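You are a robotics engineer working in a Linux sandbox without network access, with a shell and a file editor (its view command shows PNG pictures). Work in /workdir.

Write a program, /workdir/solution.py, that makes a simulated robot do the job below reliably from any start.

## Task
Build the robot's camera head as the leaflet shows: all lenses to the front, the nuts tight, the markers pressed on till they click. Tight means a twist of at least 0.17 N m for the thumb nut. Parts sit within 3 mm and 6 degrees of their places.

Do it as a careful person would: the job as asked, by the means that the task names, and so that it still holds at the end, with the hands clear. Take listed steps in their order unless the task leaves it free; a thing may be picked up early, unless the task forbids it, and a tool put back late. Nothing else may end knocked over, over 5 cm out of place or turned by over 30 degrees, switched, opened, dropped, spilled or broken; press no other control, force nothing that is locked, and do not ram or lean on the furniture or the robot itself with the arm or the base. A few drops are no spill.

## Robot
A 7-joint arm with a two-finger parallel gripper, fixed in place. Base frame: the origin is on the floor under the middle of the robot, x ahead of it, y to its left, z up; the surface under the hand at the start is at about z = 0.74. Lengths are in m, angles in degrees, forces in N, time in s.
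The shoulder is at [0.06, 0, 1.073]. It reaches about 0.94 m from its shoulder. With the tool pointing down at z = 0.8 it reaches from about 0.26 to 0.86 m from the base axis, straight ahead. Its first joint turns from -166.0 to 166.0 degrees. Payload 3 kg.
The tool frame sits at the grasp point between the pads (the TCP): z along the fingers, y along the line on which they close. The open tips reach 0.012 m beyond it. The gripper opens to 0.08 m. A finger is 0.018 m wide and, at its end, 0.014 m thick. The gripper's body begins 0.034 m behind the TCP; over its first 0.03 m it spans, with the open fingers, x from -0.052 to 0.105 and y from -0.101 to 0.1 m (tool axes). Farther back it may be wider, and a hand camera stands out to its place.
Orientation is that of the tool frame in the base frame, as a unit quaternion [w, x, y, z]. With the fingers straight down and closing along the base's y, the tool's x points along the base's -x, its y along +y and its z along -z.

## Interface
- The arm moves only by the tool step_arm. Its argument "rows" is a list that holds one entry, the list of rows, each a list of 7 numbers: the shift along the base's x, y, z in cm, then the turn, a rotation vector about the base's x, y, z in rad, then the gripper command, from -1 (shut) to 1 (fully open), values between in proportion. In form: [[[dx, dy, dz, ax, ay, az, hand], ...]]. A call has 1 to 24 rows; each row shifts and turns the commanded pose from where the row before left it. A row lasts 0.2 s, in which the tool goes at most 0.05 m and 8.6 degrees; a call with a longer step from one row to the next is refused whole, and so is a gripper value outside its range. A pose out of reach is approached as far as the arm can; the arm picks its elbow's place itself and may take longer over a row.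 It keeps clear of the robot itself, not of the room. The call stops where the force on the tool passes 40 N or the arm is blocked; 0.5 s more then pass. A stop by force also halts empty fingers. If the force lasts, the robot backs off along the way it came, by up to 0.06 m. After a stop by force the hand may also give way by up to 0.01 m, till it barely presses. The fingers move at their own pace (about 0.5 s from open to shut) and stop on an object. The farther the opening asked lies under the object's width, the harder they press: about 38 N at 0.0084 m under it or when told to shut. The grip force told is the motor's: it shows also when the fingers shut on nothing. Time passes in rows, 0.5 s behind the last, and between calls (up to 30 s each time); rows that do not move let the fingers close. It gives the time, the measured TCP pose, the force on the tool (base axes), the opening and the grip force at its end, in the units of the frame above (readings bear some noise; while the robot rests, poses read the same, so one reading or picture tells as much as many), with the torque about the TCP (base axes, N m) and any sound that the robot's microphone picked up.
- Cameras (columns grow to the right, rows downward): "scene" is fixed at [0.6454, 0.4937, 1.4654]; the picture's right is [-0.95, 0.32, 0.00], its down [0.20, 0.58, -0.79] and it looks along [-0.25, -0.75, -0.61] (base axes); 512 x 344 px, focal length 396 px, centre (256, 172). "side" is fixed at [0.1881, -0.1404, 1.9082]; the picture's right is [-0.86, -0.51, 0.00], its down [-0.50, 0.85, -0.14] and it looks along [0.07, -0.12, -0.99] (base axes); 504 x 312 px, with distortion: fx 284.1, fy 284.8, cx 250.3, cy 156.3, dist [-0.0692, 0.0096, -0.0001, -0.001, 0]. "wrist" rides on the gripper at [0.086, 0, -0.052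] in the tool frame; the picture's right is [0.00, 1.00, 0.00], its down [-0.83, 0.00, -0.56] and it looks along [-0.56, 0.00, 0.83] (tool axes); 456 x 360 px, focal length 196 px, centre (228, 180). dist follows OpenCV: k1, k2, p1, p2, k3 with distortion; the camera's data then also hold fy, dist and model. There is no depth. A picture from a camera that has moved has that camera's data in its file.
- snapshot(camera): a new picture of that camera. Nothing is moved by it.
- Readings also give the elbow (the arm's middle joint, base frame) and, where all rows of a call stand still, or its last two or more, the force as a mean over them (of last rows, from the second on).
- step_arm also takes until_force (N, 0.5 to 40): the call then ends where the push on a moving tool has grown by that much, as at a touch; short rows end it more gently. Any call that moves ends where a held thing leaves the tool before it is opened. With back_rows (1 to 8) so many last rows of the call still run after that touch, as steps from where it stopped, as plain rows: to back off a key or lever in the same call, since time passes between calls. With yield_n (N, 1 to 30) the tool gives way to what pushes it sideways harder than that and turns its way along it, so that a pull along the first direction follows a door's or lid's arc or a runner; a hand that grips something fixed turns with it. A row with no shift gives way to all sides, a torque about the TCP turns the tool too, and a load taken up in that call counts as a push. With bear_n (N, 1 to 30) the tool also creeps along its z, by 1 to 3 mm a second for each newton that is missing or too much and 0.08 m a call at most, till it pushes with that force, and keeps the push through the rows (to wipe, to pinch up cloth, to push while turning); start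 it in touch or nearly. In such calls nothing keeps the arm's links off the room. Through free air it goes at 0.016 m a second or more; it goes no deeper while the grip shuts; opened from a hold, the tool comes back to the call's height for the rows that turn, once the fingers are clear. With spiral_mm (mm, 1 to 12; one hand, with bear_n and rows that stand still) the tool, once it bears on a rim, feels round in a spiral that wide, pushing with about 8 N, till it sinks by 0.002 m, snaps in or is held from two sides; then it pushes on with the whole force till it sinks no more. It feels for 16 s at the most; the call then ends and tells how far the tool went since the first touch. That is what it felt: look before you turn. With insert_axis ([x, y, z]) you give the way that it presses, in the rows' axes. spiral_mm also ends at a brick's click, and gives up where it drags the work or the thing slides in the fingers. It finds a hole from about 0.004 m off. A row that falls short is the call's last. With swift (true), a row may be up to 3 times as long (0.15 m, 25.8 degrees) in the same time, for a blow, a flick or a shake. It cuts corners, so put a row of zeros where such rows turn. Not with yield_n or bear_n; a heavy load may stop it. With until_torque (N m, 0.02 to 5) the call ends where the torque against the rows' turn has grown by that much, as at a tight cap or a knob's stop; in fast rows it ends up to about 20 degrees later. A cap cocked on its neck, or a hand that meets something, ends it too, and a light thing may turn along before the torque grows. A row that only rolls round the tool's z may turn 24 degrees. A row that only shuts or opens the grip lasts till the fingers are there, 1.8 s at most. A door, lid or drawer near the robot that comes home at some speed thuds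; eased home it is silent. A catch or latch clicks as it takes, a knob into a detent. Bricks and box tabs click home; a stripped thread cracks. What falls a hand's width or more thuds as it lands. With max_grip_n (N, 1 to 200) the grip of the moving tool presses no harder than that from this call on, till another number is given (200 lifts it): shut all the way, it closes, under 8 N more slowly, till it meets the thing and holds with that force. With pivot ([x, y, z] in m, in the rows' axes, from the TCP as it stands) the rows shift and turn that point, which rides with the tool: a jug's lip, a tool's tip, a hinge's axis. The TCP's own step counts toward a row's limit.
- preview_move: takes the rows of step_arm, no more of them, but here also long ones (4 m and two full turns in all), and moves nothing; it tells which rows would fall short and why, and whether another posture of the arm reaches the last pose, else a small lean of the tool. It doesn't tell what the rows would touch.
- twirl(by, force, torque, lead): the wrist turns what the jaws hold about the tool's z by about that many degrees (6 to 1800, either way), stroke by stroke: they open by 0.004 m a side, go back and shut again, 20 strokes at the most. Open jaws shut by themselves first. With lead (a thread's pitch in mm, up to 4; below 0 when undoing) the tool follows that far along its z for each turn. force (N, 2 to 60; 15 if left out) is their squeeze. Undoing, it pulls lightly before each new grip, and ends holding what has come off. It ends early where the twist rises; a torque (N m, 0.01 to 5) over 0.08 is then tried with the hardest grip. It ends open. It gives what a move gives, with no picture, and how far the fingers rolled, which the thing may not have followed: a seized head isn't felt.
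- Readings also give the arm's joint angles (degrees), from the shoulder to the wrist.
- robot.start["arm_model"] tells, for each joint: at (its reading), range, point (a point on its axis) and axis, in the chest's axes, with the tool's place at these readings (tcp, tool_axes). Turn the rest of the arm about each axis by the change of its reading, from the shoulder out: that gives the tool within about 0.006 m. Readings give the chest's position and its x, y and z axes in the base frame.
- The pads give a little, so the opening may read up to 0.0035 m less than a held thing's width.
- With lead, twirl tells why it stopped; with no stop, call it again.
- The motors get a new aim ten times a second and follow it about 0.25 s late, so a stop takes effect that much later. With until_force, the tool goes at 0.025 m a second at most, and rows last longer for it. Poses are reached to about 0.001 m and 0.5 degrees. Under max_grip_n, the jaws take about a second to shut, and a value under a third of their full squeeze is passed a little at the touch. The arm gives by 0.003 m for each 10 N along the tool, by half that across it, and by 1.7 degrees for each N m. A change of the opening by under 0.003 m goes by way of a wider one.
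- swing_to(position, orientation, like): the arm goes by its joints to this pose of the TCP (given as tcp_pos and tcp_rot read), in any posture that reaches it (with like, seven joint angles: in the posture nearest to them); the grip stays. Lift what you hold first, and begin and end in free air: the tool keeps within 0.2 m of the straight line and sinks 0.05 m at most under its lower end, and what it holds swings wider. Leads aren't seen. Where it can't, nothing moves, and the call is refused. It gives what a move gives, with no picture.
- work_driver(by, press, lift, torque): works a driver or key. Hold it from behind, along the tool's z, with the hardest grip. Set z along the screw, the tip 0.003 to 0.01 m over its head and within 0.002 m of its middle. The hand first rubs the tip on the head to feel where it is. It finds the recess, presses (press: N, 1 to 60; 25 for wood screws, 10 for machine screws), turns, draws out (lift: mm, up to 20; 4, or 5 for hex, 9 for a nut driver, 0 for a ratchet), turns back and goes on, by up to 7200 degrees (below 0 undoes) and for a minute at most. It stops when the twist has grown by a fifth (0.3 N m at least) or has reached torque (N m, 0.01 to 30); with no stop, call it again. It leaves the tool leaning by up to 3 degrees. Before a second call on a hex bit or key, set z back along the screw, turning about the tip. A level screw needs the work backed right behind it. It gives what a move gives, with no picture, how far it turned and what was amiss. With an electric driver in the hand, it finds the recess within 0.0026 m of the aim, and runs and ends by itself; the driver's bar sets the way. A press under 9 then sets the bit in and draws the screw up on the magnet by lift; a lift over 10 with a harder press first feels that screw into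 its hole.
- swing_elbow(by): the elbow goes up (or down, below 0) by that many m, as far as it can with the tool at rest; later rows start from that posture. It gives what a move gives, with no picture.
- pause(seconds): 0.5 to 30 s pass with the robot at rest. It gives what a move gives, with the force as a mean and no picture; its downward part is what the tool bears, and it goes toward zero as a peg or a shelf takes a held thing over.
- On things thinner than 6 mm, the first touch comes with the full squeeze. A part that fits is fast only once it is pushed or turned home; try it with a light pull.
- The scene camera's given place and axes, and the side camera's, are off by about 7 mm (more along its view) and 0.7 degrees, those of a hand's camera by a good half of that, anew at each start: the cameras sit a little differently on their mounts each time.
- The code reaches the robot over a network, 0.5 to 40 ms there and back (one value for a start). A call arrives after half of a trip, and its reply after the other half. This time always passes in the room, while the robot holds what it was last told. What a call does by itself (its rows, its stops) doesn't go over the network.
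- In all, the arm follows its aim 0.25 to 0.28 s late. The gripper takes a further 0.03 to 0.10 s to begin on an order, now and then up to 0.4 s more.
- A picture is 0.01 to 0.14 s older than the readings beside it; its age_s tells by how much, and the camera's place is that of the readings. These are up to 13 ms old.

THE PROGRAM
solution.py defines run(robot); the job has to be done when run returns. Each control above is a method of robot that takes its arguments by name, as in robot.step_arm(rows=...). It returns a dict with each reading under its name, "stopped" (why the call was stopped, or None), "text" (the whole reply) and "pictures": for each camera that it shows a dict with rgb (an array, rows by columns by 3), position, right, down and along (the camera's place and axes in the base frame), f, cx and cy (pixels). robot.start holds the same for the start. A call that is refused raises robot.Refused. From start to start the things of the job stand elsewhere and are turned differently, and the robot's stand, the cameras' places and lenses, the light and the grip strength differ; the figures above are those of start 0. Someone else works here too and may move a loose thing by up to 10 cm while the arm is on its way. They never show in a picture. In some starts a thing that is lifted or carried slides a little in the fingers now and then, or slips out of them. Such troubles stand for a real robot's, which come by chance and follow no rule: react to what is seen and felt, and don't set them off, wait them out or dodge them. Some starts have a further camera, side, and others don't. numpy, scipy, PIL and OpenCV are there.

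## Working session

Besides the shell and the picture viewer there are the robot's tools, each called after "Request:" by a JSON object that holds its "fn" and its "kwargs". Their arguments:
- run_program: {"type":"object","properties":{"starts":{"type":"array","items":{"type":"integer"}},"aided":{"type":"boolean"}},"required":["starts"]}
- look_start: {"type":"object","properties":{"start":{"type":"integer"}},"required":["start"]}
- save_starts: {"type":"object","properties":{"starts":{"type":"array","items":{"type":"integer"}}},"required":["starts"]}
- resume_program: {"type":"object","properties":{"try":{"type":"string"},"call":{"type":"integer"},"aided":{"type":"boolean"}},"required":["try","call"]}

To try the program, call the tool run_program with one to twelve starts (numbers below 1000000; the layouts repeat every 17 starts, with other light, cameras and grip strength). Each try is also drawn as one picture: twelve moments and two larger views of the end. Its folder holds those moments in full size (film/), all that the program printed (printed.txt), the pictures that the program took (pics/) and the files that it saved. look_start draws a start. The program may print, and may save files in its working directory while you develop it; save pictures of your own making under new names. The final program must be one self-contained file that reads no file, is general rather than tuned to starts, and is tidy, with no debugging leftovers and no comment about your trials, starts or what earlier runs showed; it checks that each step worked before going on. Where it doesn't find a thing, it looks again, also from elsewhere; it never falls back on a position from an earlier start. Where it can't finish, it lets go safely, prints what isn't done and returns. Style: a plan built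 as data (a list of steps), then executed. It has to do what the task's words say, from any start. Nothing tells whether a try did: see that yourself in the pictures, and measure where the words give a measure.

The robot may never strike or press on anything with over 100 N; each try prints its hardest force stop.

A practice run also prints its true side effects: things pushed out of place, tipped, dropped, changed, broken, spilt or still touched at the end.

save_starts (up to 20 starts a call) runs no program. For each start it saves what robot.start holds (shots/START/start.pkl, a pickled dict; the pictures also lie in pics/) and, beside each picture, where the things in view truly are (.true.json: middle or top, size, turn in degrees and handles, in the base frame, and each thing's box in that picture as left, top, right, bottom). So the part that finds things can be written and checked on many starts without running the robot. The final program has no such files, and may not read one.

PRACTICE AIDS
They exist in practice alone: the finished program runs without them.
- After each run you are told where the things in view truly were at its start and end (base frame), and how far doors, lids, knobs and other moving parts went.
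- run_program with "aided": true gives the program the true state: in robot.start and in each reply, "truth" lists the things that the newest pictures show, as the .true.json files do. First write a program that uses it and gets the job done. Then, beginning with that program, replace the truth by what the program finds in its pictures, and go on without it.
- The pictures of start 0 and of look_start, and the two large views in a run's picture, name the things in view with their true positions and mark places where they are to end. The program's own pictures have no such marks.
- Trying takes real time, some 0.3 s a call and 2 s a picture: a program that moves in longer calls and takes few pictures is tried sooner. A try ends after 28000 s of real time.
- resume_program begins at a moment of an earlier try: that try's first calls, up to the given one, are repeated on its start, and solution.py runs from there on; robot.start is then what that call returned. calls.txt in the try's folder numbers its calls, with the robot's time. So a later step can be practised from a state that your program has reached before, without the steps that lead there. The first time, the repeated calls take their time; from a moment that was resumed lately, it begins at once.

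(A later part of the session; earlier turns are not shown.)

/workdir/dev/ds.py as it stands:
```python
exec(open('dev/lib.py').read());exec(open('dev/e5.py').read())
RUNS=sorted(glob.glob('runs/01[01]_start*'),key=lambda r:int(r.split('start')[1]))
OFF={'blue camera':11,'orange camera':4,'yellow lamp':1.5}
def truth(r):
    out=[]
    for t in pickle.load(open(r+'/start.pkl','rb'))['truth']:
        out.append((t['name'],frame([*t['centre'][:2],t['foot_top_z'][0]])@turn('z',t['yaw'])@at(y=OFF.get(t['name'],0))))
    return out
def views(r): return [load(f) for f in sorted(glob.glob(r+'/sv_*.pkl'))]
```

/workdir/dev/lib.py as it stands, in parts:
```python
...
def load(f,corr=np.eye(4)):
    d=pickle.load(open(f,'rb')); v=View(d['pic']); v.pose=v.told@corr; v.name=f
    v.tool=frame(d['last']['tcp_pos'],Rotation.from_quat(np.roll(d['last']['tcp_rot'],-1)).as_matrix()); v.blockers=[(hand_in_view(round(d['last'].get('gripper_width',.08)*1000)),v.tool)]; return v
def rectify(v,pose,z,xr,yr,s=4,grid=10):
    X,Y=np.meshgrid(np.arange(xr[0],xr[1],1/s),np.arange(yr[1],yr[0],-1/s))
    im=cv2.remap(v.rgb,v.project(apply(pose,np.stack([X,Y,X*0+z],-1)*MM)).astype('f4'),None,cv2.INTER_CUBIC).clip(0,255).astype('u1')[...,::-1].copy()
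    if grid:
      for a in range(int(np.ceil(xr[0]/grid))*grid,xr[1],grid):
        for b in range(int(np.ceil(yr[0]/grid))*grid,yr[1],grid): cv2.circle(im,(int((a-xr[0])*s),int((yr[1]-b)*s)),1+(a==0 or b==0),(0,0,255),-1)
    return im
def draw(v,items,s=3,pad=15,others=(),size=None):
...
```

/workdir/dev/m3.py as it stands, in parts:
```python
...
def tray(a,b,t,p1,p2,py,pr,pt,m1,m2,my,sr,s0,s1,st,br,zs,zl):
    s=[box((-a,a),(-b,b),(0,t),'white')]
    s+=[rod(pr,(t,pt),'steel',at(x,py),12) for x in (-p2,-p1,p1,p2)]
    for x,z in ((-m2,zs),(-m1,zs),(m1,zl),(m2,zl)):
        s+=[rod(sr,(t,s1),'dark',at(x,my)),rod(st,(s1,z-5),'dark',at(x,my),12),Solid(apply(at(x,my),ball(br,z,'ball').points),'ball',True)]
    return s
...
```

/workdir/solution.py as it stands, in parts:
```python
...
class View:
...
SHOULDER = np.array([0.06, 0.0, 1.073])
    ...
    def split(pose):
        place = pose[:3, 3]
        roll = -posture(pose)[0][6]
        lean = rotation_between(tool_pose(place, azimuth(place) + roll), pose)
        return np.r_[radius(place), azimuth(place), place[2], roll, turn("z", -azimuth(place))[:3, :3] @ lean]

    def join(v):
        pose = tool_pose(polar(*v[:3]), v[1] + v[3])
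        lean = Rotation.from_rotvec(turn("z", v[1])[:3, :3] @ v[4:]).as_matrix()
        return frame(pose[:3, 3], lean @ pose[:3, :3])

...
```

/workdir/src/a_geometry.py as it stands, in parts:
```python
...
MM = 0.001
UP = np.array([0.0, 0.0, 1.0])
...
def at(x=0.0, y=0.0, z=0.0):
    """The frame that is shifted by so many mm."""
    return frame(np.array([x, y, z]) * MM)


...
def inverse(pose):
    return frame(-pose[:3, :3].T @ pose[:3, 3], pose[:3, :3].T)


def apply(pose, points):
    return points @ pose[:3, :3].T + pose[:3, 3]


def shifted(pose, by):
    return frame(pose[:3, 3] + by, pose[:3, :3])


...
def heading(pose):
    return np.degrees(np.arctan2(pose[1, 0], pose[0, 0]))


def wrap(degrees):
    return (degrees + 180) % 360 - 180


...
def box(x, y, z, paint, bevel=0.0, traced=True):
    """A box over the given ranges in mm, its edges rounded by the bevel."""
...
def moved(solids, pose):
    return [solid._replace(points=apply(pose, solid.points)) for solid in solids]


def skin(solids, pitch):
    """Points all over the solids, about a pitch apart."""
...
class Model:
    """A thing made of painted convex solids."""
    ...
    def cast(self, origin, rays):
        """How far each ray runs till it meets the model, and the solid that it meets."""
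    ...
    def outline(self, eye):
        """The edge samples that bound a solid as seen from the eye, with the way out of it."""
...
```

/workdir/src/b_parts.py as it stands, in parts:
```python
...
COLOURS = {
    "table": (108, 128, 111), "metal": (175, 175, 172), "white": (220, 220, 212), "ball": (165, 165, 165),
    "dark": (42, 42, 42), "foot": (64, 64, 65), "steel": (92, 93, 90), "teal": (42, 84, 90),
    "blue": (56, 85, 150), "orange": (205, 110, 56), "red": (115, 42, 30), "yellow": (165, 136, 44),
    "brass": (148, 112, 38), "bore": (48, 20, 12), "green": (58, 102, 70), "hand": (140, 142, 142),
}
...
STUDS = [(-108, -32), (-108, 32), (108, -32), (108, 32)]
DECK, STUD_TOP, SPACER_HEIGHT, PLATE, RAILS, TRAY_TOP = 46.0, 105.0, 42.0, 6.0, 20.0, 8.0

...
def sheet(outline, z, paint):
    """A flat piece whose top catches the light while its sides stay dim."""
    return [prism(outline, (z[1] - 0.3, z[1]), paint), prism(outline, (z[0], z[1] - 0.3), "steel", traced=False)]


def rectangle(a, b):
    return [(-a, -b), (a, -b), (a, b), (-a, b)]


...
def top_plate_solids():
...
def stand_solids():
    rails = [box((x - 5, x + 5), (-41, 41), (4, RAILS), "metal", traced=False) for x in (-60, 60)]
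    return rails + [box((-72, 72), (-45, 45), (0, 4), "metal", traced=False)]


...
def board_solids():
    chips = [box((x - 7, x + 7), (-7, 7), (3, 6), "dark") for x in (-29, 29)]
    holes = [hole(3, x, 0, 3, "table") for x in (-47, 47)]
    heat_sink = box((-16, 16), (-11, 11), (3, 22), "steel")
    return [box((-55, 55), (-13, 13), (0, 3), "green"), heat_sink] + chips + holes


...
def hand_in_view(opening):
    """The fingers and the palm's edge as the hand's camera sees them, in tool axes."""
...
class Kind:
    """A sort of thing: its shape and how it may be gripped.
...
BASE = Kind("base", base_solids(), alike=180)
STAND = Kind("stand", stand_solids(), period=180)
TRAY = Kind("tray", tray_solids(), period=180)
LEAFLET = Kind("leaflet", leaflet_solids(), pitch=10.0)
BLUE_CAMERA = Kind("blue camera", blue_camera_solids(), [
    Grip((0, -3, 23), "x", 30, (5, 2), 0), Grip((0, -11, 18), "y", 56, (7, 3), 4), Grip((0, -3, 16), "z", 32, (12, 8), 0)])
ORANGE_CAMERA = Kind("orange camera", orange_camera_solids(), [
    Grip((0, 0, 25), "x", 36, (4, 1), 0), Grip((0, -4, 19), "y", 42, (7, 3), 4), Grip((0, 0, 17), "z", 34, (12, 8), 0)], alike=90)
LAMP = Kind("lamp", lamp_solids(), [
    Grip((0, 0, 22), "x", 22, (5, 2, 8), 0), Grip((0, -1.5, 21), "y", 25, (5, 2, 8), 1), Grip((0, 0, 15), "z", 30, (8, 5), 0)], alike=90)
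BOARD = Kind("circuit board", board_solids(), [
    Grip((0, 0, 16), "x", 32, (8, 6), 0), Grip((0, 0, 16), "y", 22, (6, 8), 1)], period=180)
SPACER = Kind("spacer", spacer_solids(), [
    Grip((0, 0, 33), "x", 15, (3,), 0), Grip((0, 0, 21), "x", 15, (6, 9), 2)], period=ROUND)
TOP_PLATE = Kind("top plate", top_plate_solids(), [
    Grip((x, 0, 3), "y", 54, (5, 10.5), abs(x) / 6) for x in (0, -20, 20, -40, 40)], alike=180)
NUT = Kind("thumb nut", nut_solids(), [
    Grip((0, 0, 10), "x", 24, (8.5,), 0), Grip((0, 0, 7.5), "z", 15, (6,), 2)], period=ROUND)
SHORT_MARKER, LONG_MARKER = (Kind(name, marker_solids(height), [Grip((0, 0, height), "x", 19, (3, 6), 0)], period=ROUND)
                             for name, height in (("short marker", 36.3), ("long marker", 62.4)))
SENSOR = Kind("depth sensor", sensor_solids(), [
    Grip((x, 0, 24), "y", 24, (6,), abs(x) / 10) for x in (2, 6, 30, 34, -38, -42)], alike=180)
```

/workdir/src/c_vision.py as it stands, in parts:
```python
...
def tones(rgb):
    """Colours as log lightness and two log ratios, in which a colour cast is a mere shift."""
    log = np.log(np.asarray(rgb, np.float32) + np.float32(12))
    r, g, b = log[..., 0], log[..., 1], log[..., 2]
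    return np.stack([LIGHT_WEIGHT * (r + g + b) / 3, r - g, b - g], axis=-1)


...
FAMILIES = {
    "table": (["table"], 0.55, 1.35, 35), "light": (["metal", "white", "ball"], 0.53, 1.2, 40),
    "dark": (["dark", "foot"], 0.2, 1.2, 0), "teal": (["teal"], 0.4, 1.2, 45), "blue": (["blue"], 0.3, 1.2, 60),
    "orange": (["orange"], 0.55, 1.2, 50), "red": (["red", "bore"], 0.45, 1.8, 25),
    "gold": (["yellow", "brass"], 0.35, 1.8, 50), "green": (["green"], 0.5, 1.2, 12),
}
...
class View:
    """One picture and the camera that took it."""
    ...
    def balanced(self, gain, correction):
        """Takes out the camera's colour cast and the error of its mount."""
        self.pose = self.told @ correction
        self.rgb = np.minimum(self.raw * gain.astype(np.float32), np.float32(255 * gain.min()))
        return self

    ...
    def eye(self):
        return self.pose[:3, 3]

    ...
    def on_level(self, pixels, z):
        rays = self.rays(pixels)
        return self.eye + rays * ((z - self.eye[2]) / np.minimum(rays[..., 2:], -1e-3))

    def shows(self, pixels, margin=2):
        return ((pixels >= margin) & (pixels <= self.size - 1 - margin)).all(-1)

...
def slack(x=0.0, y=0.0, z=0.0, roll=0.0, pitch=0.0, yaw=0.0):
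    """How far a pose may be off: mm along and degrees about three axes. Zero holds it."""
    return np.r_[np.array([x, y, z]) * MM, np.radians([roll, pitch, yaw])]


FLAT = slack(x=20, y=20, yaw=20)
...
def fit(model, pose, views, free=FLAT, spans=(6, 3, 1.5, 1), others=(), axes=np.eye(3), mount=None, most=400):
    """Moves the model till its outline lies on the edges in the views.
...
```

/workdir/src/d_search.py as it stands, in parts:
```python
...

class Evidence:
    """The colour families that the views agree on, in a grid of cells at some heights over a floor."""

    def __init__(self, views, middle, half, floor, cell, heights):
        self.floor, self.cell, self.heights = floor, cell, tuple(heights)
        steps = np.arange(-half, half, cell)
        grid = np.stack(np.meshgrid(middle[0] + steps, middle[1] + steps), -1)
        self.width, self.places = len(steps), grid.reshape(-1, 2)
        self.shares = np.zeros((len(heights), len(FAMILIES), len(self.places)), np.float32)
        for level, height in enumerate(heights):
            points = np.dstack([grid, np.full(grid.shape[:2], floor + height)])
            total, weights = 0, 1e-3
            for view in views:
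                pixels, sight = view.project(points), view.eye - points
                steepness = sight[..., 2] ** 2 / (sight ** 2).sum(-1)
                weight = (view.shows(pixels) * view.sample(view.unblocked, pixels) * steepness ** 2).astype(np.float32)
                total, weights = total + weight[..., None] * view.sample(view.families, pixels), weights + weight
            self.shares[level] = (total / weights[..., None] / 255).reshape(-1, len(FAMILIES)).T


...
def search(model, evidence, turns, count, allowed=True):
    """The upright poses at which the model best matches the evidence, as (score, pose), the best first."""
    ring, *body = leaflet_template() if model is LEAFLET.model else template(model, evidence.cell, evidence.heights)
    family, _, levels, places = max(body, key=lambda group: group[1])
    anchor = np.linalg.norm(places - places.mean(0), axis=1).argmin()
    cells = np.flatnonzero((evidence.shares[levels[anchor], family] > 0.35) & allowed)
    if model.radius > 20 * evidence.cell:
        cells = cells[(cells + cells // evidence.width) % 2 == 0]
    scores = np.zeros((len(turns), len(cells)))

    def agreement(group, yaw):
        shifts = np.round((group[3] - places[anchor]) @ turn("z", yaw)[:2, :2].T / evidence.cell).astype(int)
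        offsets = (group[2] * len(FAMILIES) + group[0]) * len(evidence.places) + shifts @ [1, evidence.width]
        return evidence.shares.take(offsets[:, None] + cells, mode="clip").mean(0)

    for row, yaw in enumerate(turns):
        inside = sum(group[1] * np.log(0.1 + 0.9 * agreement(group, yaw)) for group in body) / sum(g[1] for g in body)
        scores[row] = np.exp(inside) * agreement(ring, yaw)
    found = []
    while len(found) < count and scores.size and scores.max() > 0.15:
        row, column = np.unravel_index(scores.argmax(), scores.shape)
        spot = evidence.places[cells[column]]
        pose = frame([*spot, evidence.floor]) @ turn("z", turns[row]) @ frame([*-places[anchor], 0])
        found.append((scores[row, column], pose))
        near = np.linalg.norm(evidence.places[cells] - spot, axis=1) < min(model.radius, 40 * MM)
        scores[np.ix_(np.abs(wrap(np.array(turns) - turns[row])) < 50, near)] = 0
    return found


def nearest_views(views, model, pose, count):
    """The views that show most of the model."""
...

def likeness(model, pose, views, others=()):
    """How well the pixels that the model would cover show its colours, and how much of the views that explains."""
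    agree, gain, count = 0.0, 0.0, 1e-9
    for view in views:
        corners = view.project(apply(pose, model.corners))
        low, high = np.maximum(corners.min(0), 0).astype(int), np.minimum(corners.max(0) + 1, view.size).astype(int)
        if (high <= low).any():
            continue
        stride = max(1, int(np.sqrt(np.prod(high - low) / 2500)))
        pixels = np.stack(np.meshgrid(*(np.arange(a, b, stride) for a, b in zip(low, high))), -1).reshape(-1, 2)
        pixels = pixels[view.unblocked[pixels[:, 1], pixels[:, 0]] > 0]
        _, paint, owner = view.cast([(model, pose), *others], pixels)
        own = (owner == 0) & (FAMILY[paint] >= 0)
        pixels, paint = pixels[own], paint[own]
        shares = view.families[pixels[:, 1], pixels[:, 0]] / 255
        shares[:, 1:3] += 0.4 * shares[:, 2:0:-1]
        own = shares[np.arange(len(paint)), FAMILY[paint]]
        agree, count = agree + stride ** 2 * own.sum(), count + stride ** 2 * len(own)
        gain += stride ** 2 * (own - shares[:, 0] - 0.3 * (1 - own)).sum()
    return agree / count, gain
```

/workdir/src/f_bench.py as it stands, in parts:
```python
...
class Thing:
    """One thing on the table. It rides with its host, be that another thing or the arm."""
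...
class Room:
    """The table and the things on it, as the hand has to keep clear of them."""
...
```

```bash
cd /workdir && cat > src/g_eyes.py <<'EOF'


# ---------------------------------------------------------------- keeping track of the things

Sighting = namedtuple("Sighting", "quality kind pose evidence")
FIXTURES = (BASE, STAND, TRAY, LEAFLET)
SURE = 0.3


@functools.cache
def rests(kind):
    """The poses in which a thing can lie on a level, the upright one first, each with its model."""
    tips = [("x", 0), ("x", 90), ("x", 180)] + ([] if kind.round else [("x", -90), ("y", 90), ("y", -90)])
    poses = [shifted(tip, -apply(tip, kind.model.corners)[:, 2].min() * UP) for tip in itertools.starmap(turn, tips)]
    return [(pose, Model(moved(kind.model.solids, pose)[:], 1.0) if k else kind.model) for k, pose in enumerate(poses)]


def table_places(view, height):
    """The spots of the table's top that the view shows."""
    tone = cv2.GaussianBlur(tones(view.raw), (0, 0), 1.5)
    places = view.on_level(np.stack(np.meshgrid(*map(np.arange, view.size)), -1), height)[..., :2]
    near = np.linalg.norm(places - SHOULDER[:2], axis=-1) < 1.1
    greenness = -tone[..., 1] - tone[..., 2]
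    colour = np.median(tone[near & (greenness > np.percentile(greenness[near], 70))], axis=0)
    mask = near & (np.linalg.norm((tone - colour) * [0.2, 1, 1], axis=-1) < 0.09)
    mask = cv2.morphologyEx(mask.astype(np.uint8), cv2.MORPH_OPEN, np.ones((5, 5)))
    _, labels, stats, _ = cv2.connectedComponentsWithStats(mask)
    areas = stats[1:, cv2.CC_STAT_AREA]
    return places[np.isin(labels, 1 + np.flatnonzero(areas > 0.04 * areas.max()))].astype(np.float32)


class Bench:
    """What the robot knows of the table and the things on it, from the hand's camera."""

    def __init__(self, arm):
        self.arm, self.things, self.table = arm, [], 0.74
        self.gain, self.correction = np.ones(3), np.eye(4)
        self.outline = cv2.convexHull(table_places(View(arm.robot.start["pictures"]["scene"]), self.table))

    def all(self, kind):
        return [thing for thing in self.things if thing.kind is kind]

    def room(self, *without):
        return Room([thing for thing in self.things if thing not in without and thing.host is not self.arm], self.table)

    def inside_table(self, point):
        return cv2.pointPolygonTest(self.outline, (float(point[0]), float(point[1])), True)

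    def look(self):
        picture = self.arm.robot.snapshot(camera="wrist")["pictures"]["wrist"]
        hand = (hand_in_view(round(self.arm.width)), self.arm.pose)
        return View(picture, [hand]).balanced(self.gain, self.correction)

    def learn_colours(self, views):
        """Takes the table's known colour as the measure of the camera's cast."""
        pixels = np.vstack([view.raw[:220:4, ::4].reshape(-1, 3) for view in views])
        greenness = -tones(pixels)[:, 1:].sum(1)
        self.gain = np.array(COLOURS["table"]) / np.median(pixels[greenness > np.percentile(greenness, 60)], axis=0)

    def neighbours(self, kind, pose, without=()):
        middle = apply(pose, kind.model.middle)
        return [(thing.kind.model, thing.pose) for thing in self.things if thing not in without and (
            thing.host is self.arm or np.linalg.norm(thing.middle - middle) < kind.model.radius + thing.kind.model.radius + 0.05)]

    def match(self, kind, pose, views, free=FLAT, spans=(6, 3, 1.5, 1), without=(), axes=np.eye(3), most=400):
        """Fits a thing to the views from a guess. Tells how good the match is and how much speaks for it."""
        others = self.neighbours(kind, pose, without)
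        result = fit(kind.model, pose, views, free, spans, others, axes, most=most)
        quality = result.support * likeness(kind.model, result.pose, views, others)
        return Sighting(quality, kind, result.pose, result.length * (result.support - 0.45))

    def grounded(self, kind, pose, without=()):
        """The pose, raised or lowered till the thing stands on the table or on what lies there."""
        over = apply(pose, kind.model.middle) * [1, 1, 0] + 2 * UP
        floor = self.table
        for thing in self.things:
            if thing.kind in (TRAY, STAND, BASE, TOP_PLATE) and thing not in without and thing.kind is not kind:
                run, _ = thing.kind.model.cast(apply(inverse(thing.pose), over), -thing.pose[2:3, :3])
                floor = max(floor, 2 - run[0])
        return shifted(pose, (floor - apply(pose, kind.model.corners)[:, 2].min()) * UP)

    def taken(self, sighting, without=()):
        """Whether a thing that is already known fills the place of this sighting."""
        points = apply(sighting.pose, sighting.kind.skin[::max(1, len(sighting.kind.skin) // 200)])
        for thing in self.things:
            if thing not in without and thing.kind is not STAND:
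                local, corners = apply(inverse(thing.pose), points), thing.kind.model.corners
                top = TRAY_TOP * MM if thing.kind is TRAY else corners[:, 2].max()
                within = (local > corners.min(0) - [MM, MM, 0.03]) & (local < [*corners.max(0)[:2] + MM, top + MM])
                if within.all(1).mean() > (0.9 if thing.kind is TRAY else 0.3):
                    return True
        return False

    def sightings(self, kind, count, evidence, views, poses=1, allowed=True, without=()):
        """The places at which the views may show such a thing, in the first so many of its ways to lie."""
        found = []
        for number, (rest, model) in enumerate(rests(kind)[:poses]):
            span = 360 if abs(rest[2, 2]) < 0.5 else kind.period
            turns = list(range(0, span, 3 if kind is LEAFLET else 6 if model.radius > 0.05 else 15))
            lift = at(z=RAILS if kind is TOP_PLATE else 0)
            for _, spot in search(model, evidence, turns, count * (1 if len(turns) == 1 else 3) + 2, allowed):
                pose = spot @ lift @ rest if kind in (*FIXTURES, TOP_PLATE) else self.grounded(kind, spot @ rest, without)
                near = nearest_views(views, kind.model, pose, 4)
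                if near:
                    free = slack(20, 20, 3, 6, 6, 20) if number else FLAT
                    found.append(self.match(kind, pose, near, free, (5, 3, 1.5), without, most=150))
        return sorted(found, key=lambda sighting: -sighting.quality)

    def take_stock(self, wanted, views):
        """Adds the wanted kinds of things that are still missing, the big ones first."""
        def missing(kind):
            return wanted.count(kind) - len(self.all(kind))

        def admit(found):
            for sighting in sorted(found, key=lambda sighting: -sighting.quality):
                if sighting.quality > SURE and missing(sighting.kind) and not self.taken(sighting):
                    self.things.append(Thing(sighting.kind, sighting.pose))

        if missing(LEAFLET):
            admit(self.sightings(LEAFLET, 1, Evidence(views, SHOULDER, 1.1, self.table, 6 * MM, [0]), views))
        low, high = np.maximum(self.outline[:, 0].min(0), -1), np.minimum(self.outline[:, 0].max(0), 1)
        evidence = Evidence(views, (low + high) / 2, (high - low).max() / 2 + 0.1, self.table, 4 * MM, LEVELS)
        allowed = np.linalg.norm(evidence.places - SHOULDER[:2], axis=1) < 1.0
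        for leaflet in self.all(LEAFLET):
            local = (evidence.places - leaflet.pose[:2, 3]) @ leaflet.pose[:2, :2]
            allowed &= (np.abs(local[:, 0]) > 0.21) | (local[:, 1] < 0)
        for big in (True, False):
            kinds = [kind for kind in dict.fromkeys(wanted) if missing(kind) and (kind.model.radius > 0.09) == big]
            admit([sighting for kind in kinds if kind not in (LEAFLET, SHORT_MARKER, LONG_MARKER)
                   for sighting in self.sightings(kind, wanted.count(kind), evidence, views, allowed=allowed)])
            if not self.all(STAND):
                self.things += [Thing(STAND, plate.pose @ at(z=-RAILS)) for plate in self.all(TOP_PLATE)]
        return [kind for kind in dict.fromkeys(wanted) if missing(kind)]

    def markers_on(self, tray, views):
        """The best match of a marker for each of the tray's pins, the best first."""
        found = [max((self.match(kind, tray.pose @ at(x, y, TRAY_TOP), views, slack(0.5, 0.5), (2, 1.5), most=150)
                      for kind in (SHORT_MARKER, LONG_MARKER)), key=lambda sighting: sighting.evidence) for x, y in TRAY_PINS]
        return sorted(found, key=lambda sighting: -sighting.evidence)
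EOF
python - <<'EOF'
s=open('/workdir/src/d_search.py').read()
s=s.replace("class Evidence:","LEVELS = tuple((8 * np.arange(7) - 1) * MM)\n\n\nclass Evidence:")
s=s.replace('''    """How well the pixels that the model would cover show its colours, and how much of the views that explains."""
    agree, gain, count = 0.0, 0.0, 1e-9''','''    """How well the pixels that the model would cover show its colours."""
    agree, count = 0.0, 1e-9''')
s=s.replace("        gain += stride ** 2 * (own - shares[:, 0] - 0.3 * (1 - own)).sum()\n    return agree / count, gain","    return agree / count")
open('/workdir/src/d_search.py','w').write(s)
s=open('/workdir/src/b_parts.py').read()
s=s.replace('''traced=False)
            for x in (-69, -23, 23, 69) for y in (-24, 24)]''','''traced=False) for x, y in TRAY_PINS]''')
s=s.replace("DECK, STUD_TOP,","TRAY_PINS = [(x, y) for x in (-69, -23, 23, 69) for y in (-24, 24)]\nDECK, STUD_TOP,")
open('/workdir/src/b_parts.py','w').write(s)
EOF
cat > dev/t15.py <<'EOF'
exec(open('dev/ds.py').read())
import types
WANT=[LEAFLET,BASE,TRAY,TOP_PLATE,BLUE_CAMERA,BLUE_CAMERA,ORANGE_CAMERA,BOARD,SENSOR,LAMP,LAMP]+[SPACER,NUT]*4
N={'base':'head base','lamp':'yellow lamp'}
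for r in [RUNS[int(a)] for a in sys.argv[1:]]:
    V=views(r); T=truth(r); t0=time.time()
    arm=types.SimpleNamespace(robot=types.SimpleNamespace(start={'pictures':{'scene':pickle.load(open(r+'/start.pkl','rb'))['scene']}}))
    B=Bench(arm); B.learn_colours(V)
    for v in V: v.balanced(B.gain,B.correction)
    miss=B.take_stock(WANT,V); out=[]
    for t in B.things:
        if t.kind is STAND: continue
        d=[(np.linalg.norm((t.pose-q)[:3,3])*1e3,wrap(heading(t.pose)-heading(q))) for nn,q in T if nn==N.get(t.kind.name,t.kind.name)]; d=min(d) if d else (0,0)
        q=B.match(t.kind,t.pose,nearest_views(V,t.kind.model,t.pose,4),spans=(1.5,),without=[t]).quality
        a=0 if t.kind.round else wrap(d[1]*360/t.kind.period)*t.kind.period/360
        out.append('%s%.2f'%(t.kind.name[:2],q)+('(%d,%d)'%(d[0],a) if d[0]>7 or abs(a)>8 else ''))
    print(r[-7:],'%.0fs'%(time.time()-t0),[k.name for k in miss],' '.join(out))
EOF
(python dev/t15.py 0 1 2 3 4 5 6 7 8 > /tmp/a.txt 2>&1 & python dev/t15.py 9 10 11 12 13 14 15 16 17 > /tmp/b.txt 2>&1; wait; cat /tmp/a.txt /tmp/b.txt)
```

```text
_start0 7s ['circuit board'] le0.65 tr0.56 ba0.46 to0.33 de0.55(4,-179) th0.53(82,0) th0.52 th0.51 la0.51 th0.47 or0.48 bl0.47 bl0.46 sp0.44 la0.42 sp0.39 sp0.38 sp0.35
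_start1 6s ['top plate', 'circuit board'] le0.46 tr0.74 ba0.64 de0.68 bl0.65 th0.65(93,0) th0.64 la0.63 th0.64 la0.60 sp0.58 or0.59 th0.58 bl0.56 sp0.52 sp0.48 sp0.44
_start2 6s ['top plate'] le0.55 tr0.68 ba0.52 la0.66 de0.64 th0.59(126,0) th0.60 th0.43 th0.48 la0.47(5,-9) sp0.46 sp0.47 sp0.45 bl0.44 sp0.43 bl0.42 or0.41 ci0.39
_start3 6s ['top plate', 'circuit board', 'spacer'] le0.56 tr0.59 ba0.41(8,0) la0.68(9,-2) de0.67(9,-1) la0.59(7,-1) or0.55(10,1) bl0.54(8,0) th0.46(9,0) th0.46(59,0) bl0.39(9,-1) th0.36(7,0) sp0.37(11,0) sp0.34(9,0) sp0.33(10,0) th0.31(8,0)
_start4 6s ['base', 'top plate', 'circuit board', 'lamp', 'spacer'] le0.63 tr0.48 th0.58(151,0) th0.57(45,0) th0.42 th0.41 or0.40 bl0.39 bl0.38 de0.36(6,-179) sp0.29(8,0) sp0.33
_start5 5s ['top plate', 'blue camera', 'circuit board', 'lamp', 'spacer'] le0.45 tr0.58 ba0.32 th0.51(51,0) th0.51(71,0) de0.37 th0.34 th0.34(63,0) bl0.32 or0.31
_start6 5s ['top plate', 'circuit board', 'lamp'] le0.40 tr0.52 ba0.43 th0.63(7,0) th0.59(97,0) de0.57 th0.53(192,0) sp0.49 or0.48 bl0.46 sp0.45 th0.44 bl0.44 sp0.39 la0.39(10,-32) sp0.39
_start7 6s ['spacer'] le0.66 tr0.85 ba0.75 to0.39(5,177) th0.81 de0.80 th0.75 or0.73 th0.72(92,0) la0.72 th0.70 bl0.69 la0.69 bl0.65 sp0.55 ci0.55 sp0.55 sp0.51
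_start8 8s [] le0.74 tr0.65 ba0.53 to0.41 th0.67 th0.67 th0.66(80,0) th0.64 de0.58(2,179) la0.57 or0.52 bl0.49 sp0.47 sp0.46 la0.44(3,-23) sp0.45 bl0.43 sp0.40 ci0.31
_start9 7s ['lamp'] le0.63 tr0.75 ba0.71 to0.34(8,-177) th0.76 de0.76 th0.74 th0.71(67,0) bl0.71 or0.65 th0.65 la0.64 sp0.61(7,0) sp0.61 bl0.59 sp0.52 sp0.45 ci0.33
start10 6s [] le0.51 tr0.68 ba0.61(7,0) to0.31(4,176) th0.62 de0.60(7,0) la0.61(7,-7) or0.55(7,0) la0.53 bl0.53(7,0) bl0.51(7,0) th0.47(112,0) th0.47(7,0) sp0.42(7,0) ci0.43(9,0) sp0.42(8,0) sp0.41(7,0) th0.33(7,0) sp0.31
start11 6s ['top plate'] le0.68 tr0.58 ba0.46 de0.83 th0.69 or0.57 bl0.52 la0.50 la0.51 sp0.47 th0.49 th0.47(71,0) th0.46 sp0.45 sp0.43 bl0.42 sp0.41 ci0.40
start12 5s ['top plate', 'blue camera', 'orange camera', 'circuit board', 'spacer'] le0.67 tr0.57 ba0.37 th0.75(245,0) th0.72(215,0) de0.38 th0.34(7,0) th0.35(125,0) sp0.33(7,0) sp0.32(8,0) la0.31 sp0.31(7,0) bl0.31 la0.31
start13 6s [] le0.56 tr0.79 ba0.61 to0.33(6,176) de0.74 la0.70 th0.67 bl0.66 bl0.65 la0.64 or0.64 th0.60 ci0.54 sp0.50 th0.52 sp0.44 th0.44(123,0) sp0.50 sp0.41
start14 6s ['circuit board'] le0.48 tr0.74 ba0.60 to0.32(5,177) th0.71 la0.69 th0.66 th0.63(83,0) th0.61 la0.60 de0.59 or0.58 bl0.57 bl0.56 sp0.51 sp0.48 sp0.49 sp0.44
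start15 8s ['top plate', 'circuit board', 'lamp'] le0.58 tr0.80 ba0.64 de0.70 or0.69 th0.68(51,0) th0.67 th0.62 th0.63 bl0.62 bl0.58 sp0.55 sp0.46 sp0.45 sp0.45
start16 6s ['lamp'] le0.69 tr0.80 ba0.64 to0.33(1,178) th0.68(64,0) th0.67 de0.64 th0.62 th0.62 la0.59 bl0.58 or0.58 bl0.58 sp0.49 sp0.43 sp0.43 sp0.44 ci0.33
start26 5s ['lamp'] le0.65 tr0.76 ba0.66 to0.60(8,0) th0.76(62,0) sp0.69 de0.66(7,1) or0.66 sp0.61 sp0.63 th0.61(7,0) th0.61(7,0) bl0.60 bl0.59 la0.56(7,4) th0.54(7,0) sp0.45 ci0.30
```

```bash
cd /workdir && python - <<'EOF'
s=open('/workdir/src/b_parts.py').read()
s=s.replace('''TRAY = Kind("tray"''','''PLATE_ON_STAND = Kind("top plate", moved(top_plate_solids(), at(z=RAILS)) + stand_solids(), alike=180)
TRAY = Kind("tray"''')
open('/workdir/src/b_parts.py','w').write(s)
s=open('/workdir/src/g_eyes.py').read()
s=s.replace("FIXTURES = (BASE, STAND, TRAY, LEAFLET)","FIXTURES = (BASE, PLATE_ON_STAND, TRAY, LEAFLET)")
s=s.replace('''            lift = at(z=RAILS if kind is TOP_PLATE else 0)
''','').replace("spot @ lift @ rest if kind in (*FIXTURES, TOP_PLATE) else","spot if kind in FIXTURES else")
s=s.replace('''            if not self.all(STAND):
                self.things += [Thing(STAND, plate.pose @ at(z=-RAILS)) for plate in self.all(TOP_PLATE)]
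''','')
open('/workdir/src/g_eyes.py','w').write(s)
s=open('/workdir/dev/t15.py').read()
s=s.replace("TRAY,TOP_PLATE","TRAY,PLATE_ON_STAND").replace("    miss=B","""    b=T[0][1]; W=nearest_views(V,BASE.model,b,8); f=fit(BASE.model,b,W,slack(1,1,yaw=1),(8,6,4,3,2,1.5),mount=slack(4,4,4,.6,.6,.6),most=200); B.correction=f.correction
    for v in V: v.balanced(B.gain,B.correction)
    miss=B""").replace("(t.pose-q)[:3,3]","(t.pose-q)[:2,3]")
s=s.replace("    print(r[-7:]","""    q=[p for n,p in T if n=='circuit board'][0]; W=nearest_views(V,BOARD.model,q,4); f=fit(BOARD.model,q,W); out.append('| board %.2f %.2f'%(f.support,likeness(BOARD.model,f.pose,W))+str({k:round(float(a/b),2) for k,(a,b) in f.by_paint.items() if b}))
    cv2.imwrite('/tmp/b%s.png'%r.split('start')[1],np.vstack([draw(W[0],[(BOARD.model,f.pose)],3,size=(360,200)),rectify(W[0],f.pose,10,(-72,72),(-30,30),2.5,0)]))
    print(r[-7:]""")
open('/workdir/dev/t15.py','w').write(s)
EOF
(python dev/t15.py 0 1 2 3 4 5 6 7 8 > /tmp/a.txt 2>&1 & python dev/t15.py 9 10 11 12 13 14 15 16 17 > /tmp/b.txt 2>&1; wait; cat /tmp/a.txt /tmp/b.txt); python -c "
import cv2,numpy as np
I=[cv2.imread('/tmp/b%d.png'%k) for k in (0,1,3,4,5,6,7,12,14,15)]
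cv2.imwrite('v/a.png',np.vstack([np.hstack(I[:5]),np.hstack(I[5:])]))"
```

```text
_start0 8s [] le0.57 tr0.91 ba0.79 to0.78 de0.80 th0.72(86,0) th0.72 bl0.71 th0.70 la0.69 bl0.68 la0.63 or0.58 th0.58 sp0.57 sp0.55 sp0.49 sp0.47 ci0.42 | board 0.74 0.57{'table': 0.73, 'dark': 0.76, 'steel': 0.46, 'green': 0.92}
_start1 7s [] le0.65 tr0.90 to0.86 ba0.85 de0.86 th0.83 th0.81(92,0) th0.80 bl0.77 bl0.75 th0.74 or0.72 sp0.71 la0.70 la0.68 sp0.68 sp0.58 sp0.57 ci0.31 | board 0.69 0.45{'table': 0.56, 'dark': 0.72, 'steel': 0.4, 'green': 0.86}
_start2 6s [] le0.66 tr0.90 ba0.77 to0.77 la0.78 th0.75 th0.75 de0.72 th0.68 bl0.68 bl0.65 th0.64(122,0) la0.62 ci0.59 sp0.56 sp0.58 or0.57 sp0.54 sp0.55 | board 0.81 0.74{'table': 0.66, 'dark': 0.84, 'steel': 0.61, 'green': 0.95}
_start3 7s ['spacer'] le0.65 tr0.91 ba0.74 to0.68 de0.75 la0.73 la0.71 or0.68 bl0.66 th0.64(54,0) bl0.64 th0.58 sp0.46 sp0.47 th0.42 sp0.41 th0.41 ci0.38 | board 0.75 0.51{'table': 0.68, 'dark': 0.67, 'steel': 0.54, 'green': 0.91}
_start4 7s ['circuit board', 'spacer'] le0.63 tr0.91 ba0.70 to0.59 la0.72 th0.71 la0.68 th0.69 th0.68 th0.68(55,0) bl0.65 or0.64 bl0.64 de0.60 sp0.34 sp0.46 sp0.38 | board 0.57 0.35{'table': 0.59, 'dark': 0.61, 'steel': 0.33, 'green': 0.67}
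_start5 6s [] le0.75 tr0.84 ba0.75 to0.62 la0.75 th0.73(69,0) th0.73 de0.72 th0.71 or0.70 th0.70 bl0.70 bl0.68 la0.63 sp0.49 ci0.52 sp0.51 sp0.48 sp0.53 | board 0.76 0.68{'table': 0.69, 'dark': 0.75, 'steel': 0.58, 'green': 0.89}
_start6 6s ['lamp'] le0.61 tr0.86 ba0.82 to0.69 th0.86(98,0) th0.82 th0.79 bl0.77 de0.75 bl0.73 or0.67 sp0.65 sp0.64 sp0.63 th0.53 sp0.53 la0.44(3,-29) ci0.33 | board 0.68 0.48{'table': 0.6, 'dark': 0.71, 'steel': 0.49, 'green': 0.78}
_start7 6s ['spacer'] le0.64 tr0.86 ba0.75 to0.75 de0.82 th0.81 th0.75 or0.74 la0.72 th0.72(91,0) th0.70 la0.68 bl0.69 bl0.65 sp0.60 ci0.56 sp0.54 sp0.56 | board 0.81 0.70{'table': 0.64, 'dark': 0.7, 'steel': 0.66, 'green': 0.96}
_start8 6s [] le0.55 tr0.90 ba0.83 to0.78 th0.90 th0.87(78,0) th0.85 th0.83 de0.81 bl0.74 la0.69 or0.71 sp0.67 bl0.70 la0.67 sp0.57 sp0.55 sp0.47 ci0.44 | board 0.79 0.55{'table': 0.81, 'dark': 0.77, 'steel': 0.53, 'green': 0.94}
_start9 8s ['lamp'] le0.59 tr0.90 ba0.81 to0.80 de0.86 th0.84 th0.83 th0.80 th0.78(69,0) bl0.78 la0.72 or0.71 bl0.67 sp0.61 sp0.61 sp0.54 ci0.52 sp0.50 | board 0.77 0.67{'table': 0.72, 'dark': 0.81, 'steel': 0.5, 'green': 0.9}
start10 6s [] le0.61 tr0.91 ba0.76 to0.74 de0.76 la0.75 th0.74(104,0) th0.72 th0.71 or0.70 bl0.66 la0.63 bl0.62 sp0.53 th0.51 sp0.46 sp0.48 ci0.49 sp0.50 | board 0.76 0.65{'table': 0.76, 'dark': 0.79, 'steel': 0.51, 'green': 0.89}
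start11 6s [] le0.72 tr0.91 ba0.77 to0.73 de0.83 th0.75 th0.74 la0.74 la0.71 bl0.70 th0.67 or0.67 bl0.65 th0.65(68,0) sp0.56 sp0.53 sp0.52 sp0.51 ci0.43 | board 0.75 0.57{'table': 0.83, 'dark': 0.75, 'steel': 0.43, 'green': 0.91}
start12 6s ['lamp'] le0.61 tr0.90 to0.84 ba0.83 th0.83 th0.81(122,0) th0.80 bl0.75 bl0.72 sp0.69 de0.68 or0.68 th0.66 la0.63 sp0.67 sp0.64 sp0.55 ci0.46 | board 0.77 0.59{'table': 0.81, 'dark': 0.79, 'steel': 0.45, 'green': 0.93}
start13 7s [] le0.67 tr0.87 ba0.75 to0.67 de0.78 la0.72 th0.72 bl0.71 la0.71 bl0.69 th0.67 or0.67 th0.58 sp0.54 ci0.54 sp0.54 sp0.45 th0.44(124,0) sp0.50 | board 0.79 0.68{'table': 0.55, 'dark': 0.65, 'steel': 0.69, 'green': 0.95}
start14 6s [] le0.65 tr0.91 ba0.78 to0.76 la0.78 th0.76(84,0) th0.76 or0.75 th0.75 bl0.74 th0.71 bl0.68 la0.68 de0.66 sp0.58 sp0.55 sp0.54 sp0.54 ci0.39 | board 0.73 0.53{'table': 0.63, 'dark': 0.72, 'steel': 0.51, 'green': 0.87}
start15 7s ['lamp'] le0.59 tr0.90 ba0.80 to0.75 de0.79 or0.77 th0.75 th0.75(52,0) th0.74 th0.73 la0.73 bl0.72 bl0.70 sp0.60 sp0.57 sp0.51 sp0.49 ci0.31 | board 0.71 0.44{'table': 0.77, 'dark': 0.73, 'steel': 0.47, 'green': 0.82}
start16 6s ['lamp'] le0.59 tr0.88 ba0.78 to0.72 de0.74 th0.72(64,0) th0.67 th0.70 bl0.70 th0.69 bl0.68 or0.67 la0.64 sp0.55 sp0.48 sp0.47 sp0.46 ci0.38 | board 0.70 0.55{'table': 0.65, 'dark': 0.77, 'steel': 0.41, 'green': 0.84}
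start26 6s ['lamp'] le0.59 tr0.86 ba0.79 to0.81 th0.89 th0.89(69,0) de0.84 th0.81 bl0.76 bl0.72 or0.71 sp0.71 la0.70 th0.69 sp0.68 sp0.63 sp0.59 ci0.53 | board 0.76 0.69{'table': 0.76, 'dark': 0.78, 'steel': 0.52, 'green': 0.88}
```

View /workdir/v/a.png

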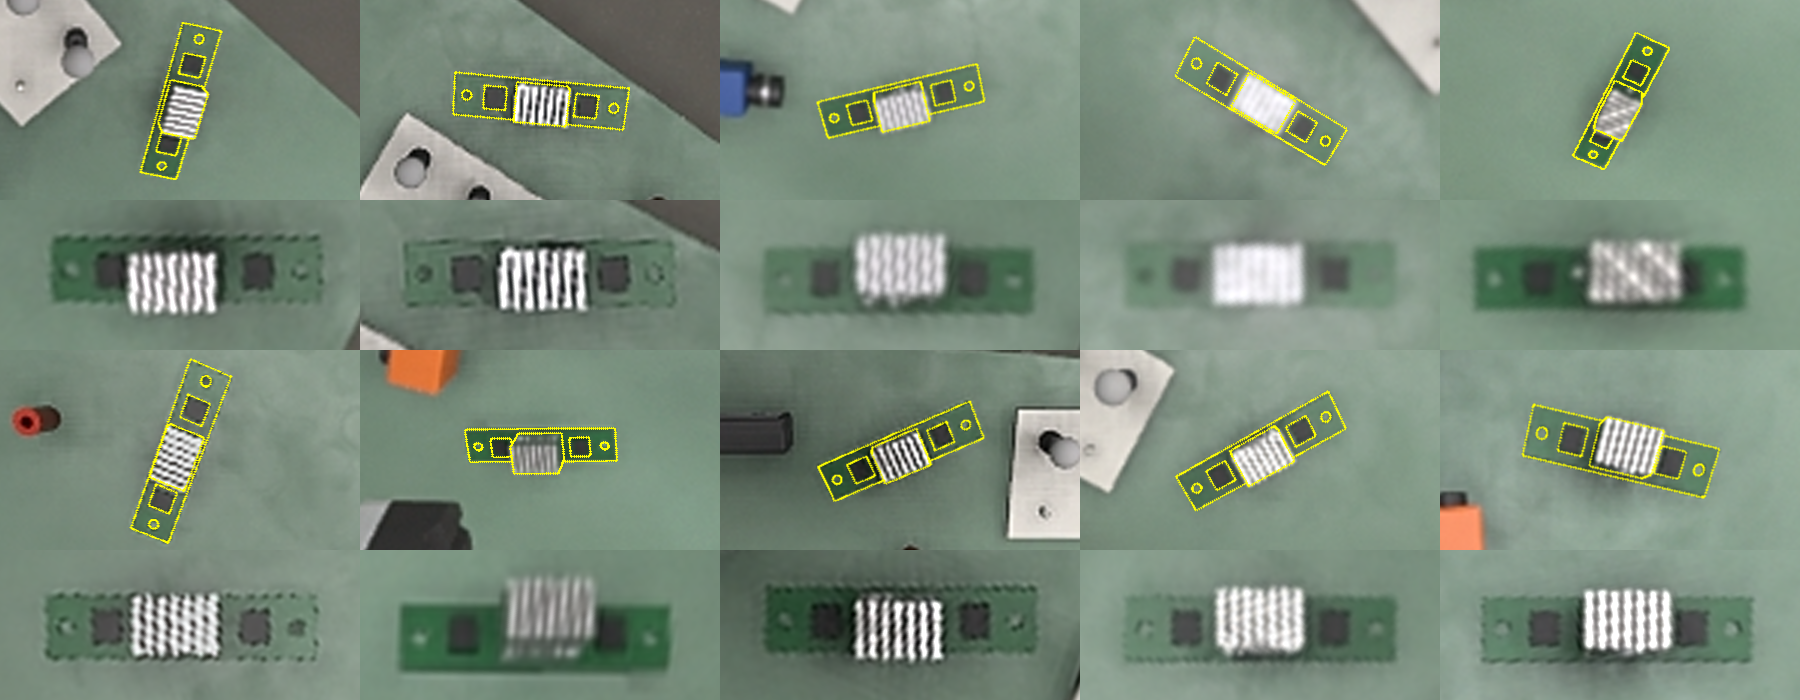

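```bash
cd /workdir && python - <<'EOF'
s=open('/workdir/src/b_parts.py').read()
s=s.replace('''    heat_sink = box((-16, 16), (-11, 11), (3, 22), "steel")
    return [box((-55, 55), (-13, 13), (0, 3), "green"), heat_sink] + chips + holes''','''    heat_sink = sheet(rectangle(16, 11), (3, 22), "metal")
    return [box((-55, 55), (-13, 13), (0, 3), "green")] + heat_sink + chips + holes''')
s=s.replace('''LEAFLET = Kind(''','''LEAFLET = Kind(''')
open('/workdir/src/b_parts.py','w').write(s)
s=open('/workdir/src/d_search.py').read()
s=s.replace('''        scores[np.ix_(np.abs(wrap(np.array(turns) - turns[row])) < 50, near)] = 0
''','''        scores[:, near] = 0
''').replace('''        near = np.linalg.norm(evidence.places[cells] - spot, axis=1) < min(model.radius, 40 * MM)
        scores[:, near] = 0
''','''        scores[:, np.linalg.norm(evidence.places[cells] - spot, axis=1) < min(model.radius, 40 * MM)] = 0
''')
s=s.replace('''        scores[row] = np.exp(inside) * agreement(ring, yaw)
''','''        around = agreement(ring, yaw)
        scores[row] = np.exp(inside) * (around if model.radius > 0.09 else around + 0.7 * agreement((1, *ring[1:]), yaw))
''')
s=s.replace('''        shares[:, 1:3] += 0.4 * shares[:, 2:0:-1]
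''','''        shares = shares @ MISTAKEN
''')
s=s.replace('''def likeness(''','''# Shade and glare make one family pass for another.
MISTAKEN = np.eye(len(FAMILIES))
for seen, meant, share in (("dark", "light", 0.4), ("light", "dark", 0.4), ("table", "green", 0.6), ("dark", "red", 0.5)):
    MISTAKEN[list(FAMILIES).index(seen), list(FAMILIES).index(meant)] = share


def likeness(''')
open('/workdir/src/d_search.py','w').write(s)
s=open('/workdir/src/g_eyes.py').read()
a=s.index("            for _, spot in search("); b=s.index("        return sorted(found, key=lambda sighting: -sighting.quality)")
s=s[:a]+'''            free = slack(20, 20, 3, 6, 6, 20) if number else FLAT
            for _, spot in search(model, evidence, turns, count + (2 if kind in FIXTURES else 5), allowed):
                poses = [spot @ alike @ rest for alike in kind.lookalikes]
                poses = poses if kind in FIXTURES else [self.grounded(kind, pose, without) for pose in poses]
                near = nearest_views(views, kind.model, poses[0], 4)
                if near:
                    found.append(max((self.match(kind, pose, near, free, (5, 3, 1.5), without, most=120) for pose in poses),
                                     key=lambda sighting: sighting.evidence))
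'''+s[b:]
s=s.replace("views, poses=1, allowed","views, ways=1, allowed").replace("rests(kind)[:poses]","rests(kind)[:ways]")
open('/workdir/src/g_eyes.py','w').write(s)
s=open('/workdir/dev/t15.py').read()
a=s.index("    q=[p for n,p in T if n=='circuit"); b=s.index("    print(r[-7:]")
s=s[:a]+"""    for kind in miss:
        for n,q in T:
            if n==N.get(kind.name,kind.name) and min([np.linalg.norm((t.pose-q)[:2,3]) for t in B.all(kind)]+[1])>.01:
                W=nearest_views(V,kind.model,q,4); out.append('| %s q=%.2f'%(n,B.match(kind,q,W).quality)); cv2.imwrite('/tmp/m%s.png'%r.split('start')[1],np.vstack([draw(w,[(kind.model,q)],3,size=(360,200)) for w in (W*4)[:4]]))
"""+s[b:]
open('/workdir/dev/t15.py','w').write(s)
EOF
(python dev/t15.py 0 1 2 3 4 5 6 7 8 > /tmp/a.txt 2>&1 & python dev/t15.py 9 10 11 12 13 14 15 16 17 > /tmp/b.txt 2>&1; wait; cat /tmp/a.txt /tmp/b.txt)
```

```text
_start0 8s [] le0.65 tr0.91 ba0.79 to0.78 de0.80 th0.72(86,0) th0.72 bl0.71 th0.70 la0.69 ci0.69 bl0.68 la0.63 or0.58 sp0.59 th0.58 sp0.56 sp0.51 sp0.48
_start1 7s [] le0.67 tr0.90 to0.86 ba0.85 de0.86 th0.83 th0.81(92,0) th0.80 th0.74 bl0.77 bl0.75 sp0.73 or0.72 la0.70 la0.68 sp0.69 ci0.60 sp0.60 sp0.58
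_start2 7s [] le0.69 tr0.90 ba0.77 to0.77 la0.78 th0.75 th0.75 ci0.74 de0.70(0,-179) th0.68 bl0.68 bl0.65 th0.64(122,0) la0.62 sp0.58 sp0.59 sp0.56 or0.57 sp0.56
_start3 7s ['spacer'] le0.68 tr0.91 ba0.74 to0.68 la0.73 de0.73(0,179) la0.71 or0.68 bl0.66 th0.64(54,0) bl0.64 ci0.59 th0.58 sp0.47 sp0.47 sp0.42 th0.42 th0.41 | spacer q=0.54
_start4 7s [] le0.66 tr0.91 ba0.70 to0.58 la0.72 th0.71 la0.68 th0.69 th0.68 th0.68(55,0) bl0.65 or0.64 bl0.64 de0.59(0,-179) sp0.35 sp0.47 sp0.40 ci0.47 sp0.45
_start5 8s [] le0.77 tr0.84 ba0.75 to0.62 la0.75 th0.72 th0.73(69,0) th0.71 or0.70 de0.70(1,179) th0.70 bl0.70 bl0.68 ci0.67 la0.63 sp0.51 sp0.53 sp0.50 sp0.55
_start6 7s [] le0.63 tr0.86 ba0.82 to0.69 th0.86(98,0) th0.82 th0.79 bl0.77 la0.77(1,-85) de0.74(0,-179) bl0.73 or0.67 sp0.68 sp0.65 sp0.64 ci0.57 sp0.54 th0.53 la0.44(3,-29)
_start7 8s [] le0.68 tr0.89 ba0.75 to0.75 th0.81 de0.80(0,179) th0.75 or0.74 th0.72(91,0) la0.72 th0.70 bl0.69 la0.68 ci0.67 bl0.65 sp0.63 sp0.56 sp0.56 sp0.58
_start8 8s [] le0.58 tr0.90 ba0.83 to0.78 th0.90 th0.87(78,0) th0.86 th0.83 de0.80(1,-179) bl0.74 or0.71 bl0.71 la0.69 sp0.68 la0.67 ci0.67 sp0.56 sp0.57 sp0.47
_start9 8s [] le0.62 tr0.90 to0.80 ba0.81 de0.86 th0.84 th0.83 th0.80 th0.78(69,0) bl0.78 la0.78 la0.71 or0.71 ci0.71 bl0.67 sp0.62 sp0.63 sp0.56 sp0.52
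start10 7s [] le0.65 tr0.91 ba0.76 to0.74 de0.76 la0.75 th0.74(104,0) th0.71 th0.71 or0.70 ci0.67 bl0.66 la0.63 bl0.62 sp0.54 sp0.48 th0.51 sp0.49 sp0.52
start11 7s [] le0.75 tr0.91 ba0.77 to0.73 de0.83 th0.75 th0.74 la0.74 la0.71 bl0.70 ci0.69 th0.67 or0.67 bl0.65 th0.65(68,0) sp0.57 sp0.54 sp0.54 sp0.52
start12 6s [] le0.63 tr0.90 to0.84 ba0.83 th0.83 th0.81(122,0) th0.80 bl0.75 bl0.72 sp0.71 ci0.70 de0.68 or0.68 th0.66 sp0.65 sp0.68 la0.63 la0.60 sp0.56
start13 7s [] le0.70 tr0.87 ba0.75 to0.67 de0.78 la0.72 th0.72 bl0.71 la0.71 bl0.69 th0.67 or0.67 th0.58 ci0.58 sp0.55 sp0.55 sp0.46 th0.44(124,0) sp0.51
start14 7s [] le0.68 tr0.91 ba0.78 to0.76 la0.78 th0.76(84,0) th0.76 or0.75 th0.75 bl0.74 th0.71 bl0.68 la0.68 de0.66 sp0.60 sp0.56 sp0.56 ci0.61 sp0.56
start15 8s [] le0.62 tr0.90 ba0.80 to0.75 de0.79 la0.77 or0.77 th0.75 th0.75(52,0) th0.74 th0.73 la0.73 bl0.72 bl0.70 sp0.61 ci0.61 sp0.59 sp0.52 sp0.50
start16 9s [] le0.63 tr0.88 ba0.78 to0.72 de0.74 th0.72(64,0) th0.67 th0.70 bl0.70 th0.69 bl0.68 or0.67 la0.66 la0.64 ci0.63 sp0.56 sp0.49 sp0.49 sp0.48
start26 7s [] le0.61 tr0.86 ba0.79 to0.81 th0.89 th0.89(69,0) de0.84 la0.82 th0.81 bl0.76 bl0.72 sp0.71 or0.71 la0.70 ci0.70 th0.69 sp0.68 sp0.64 sp0.59
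```

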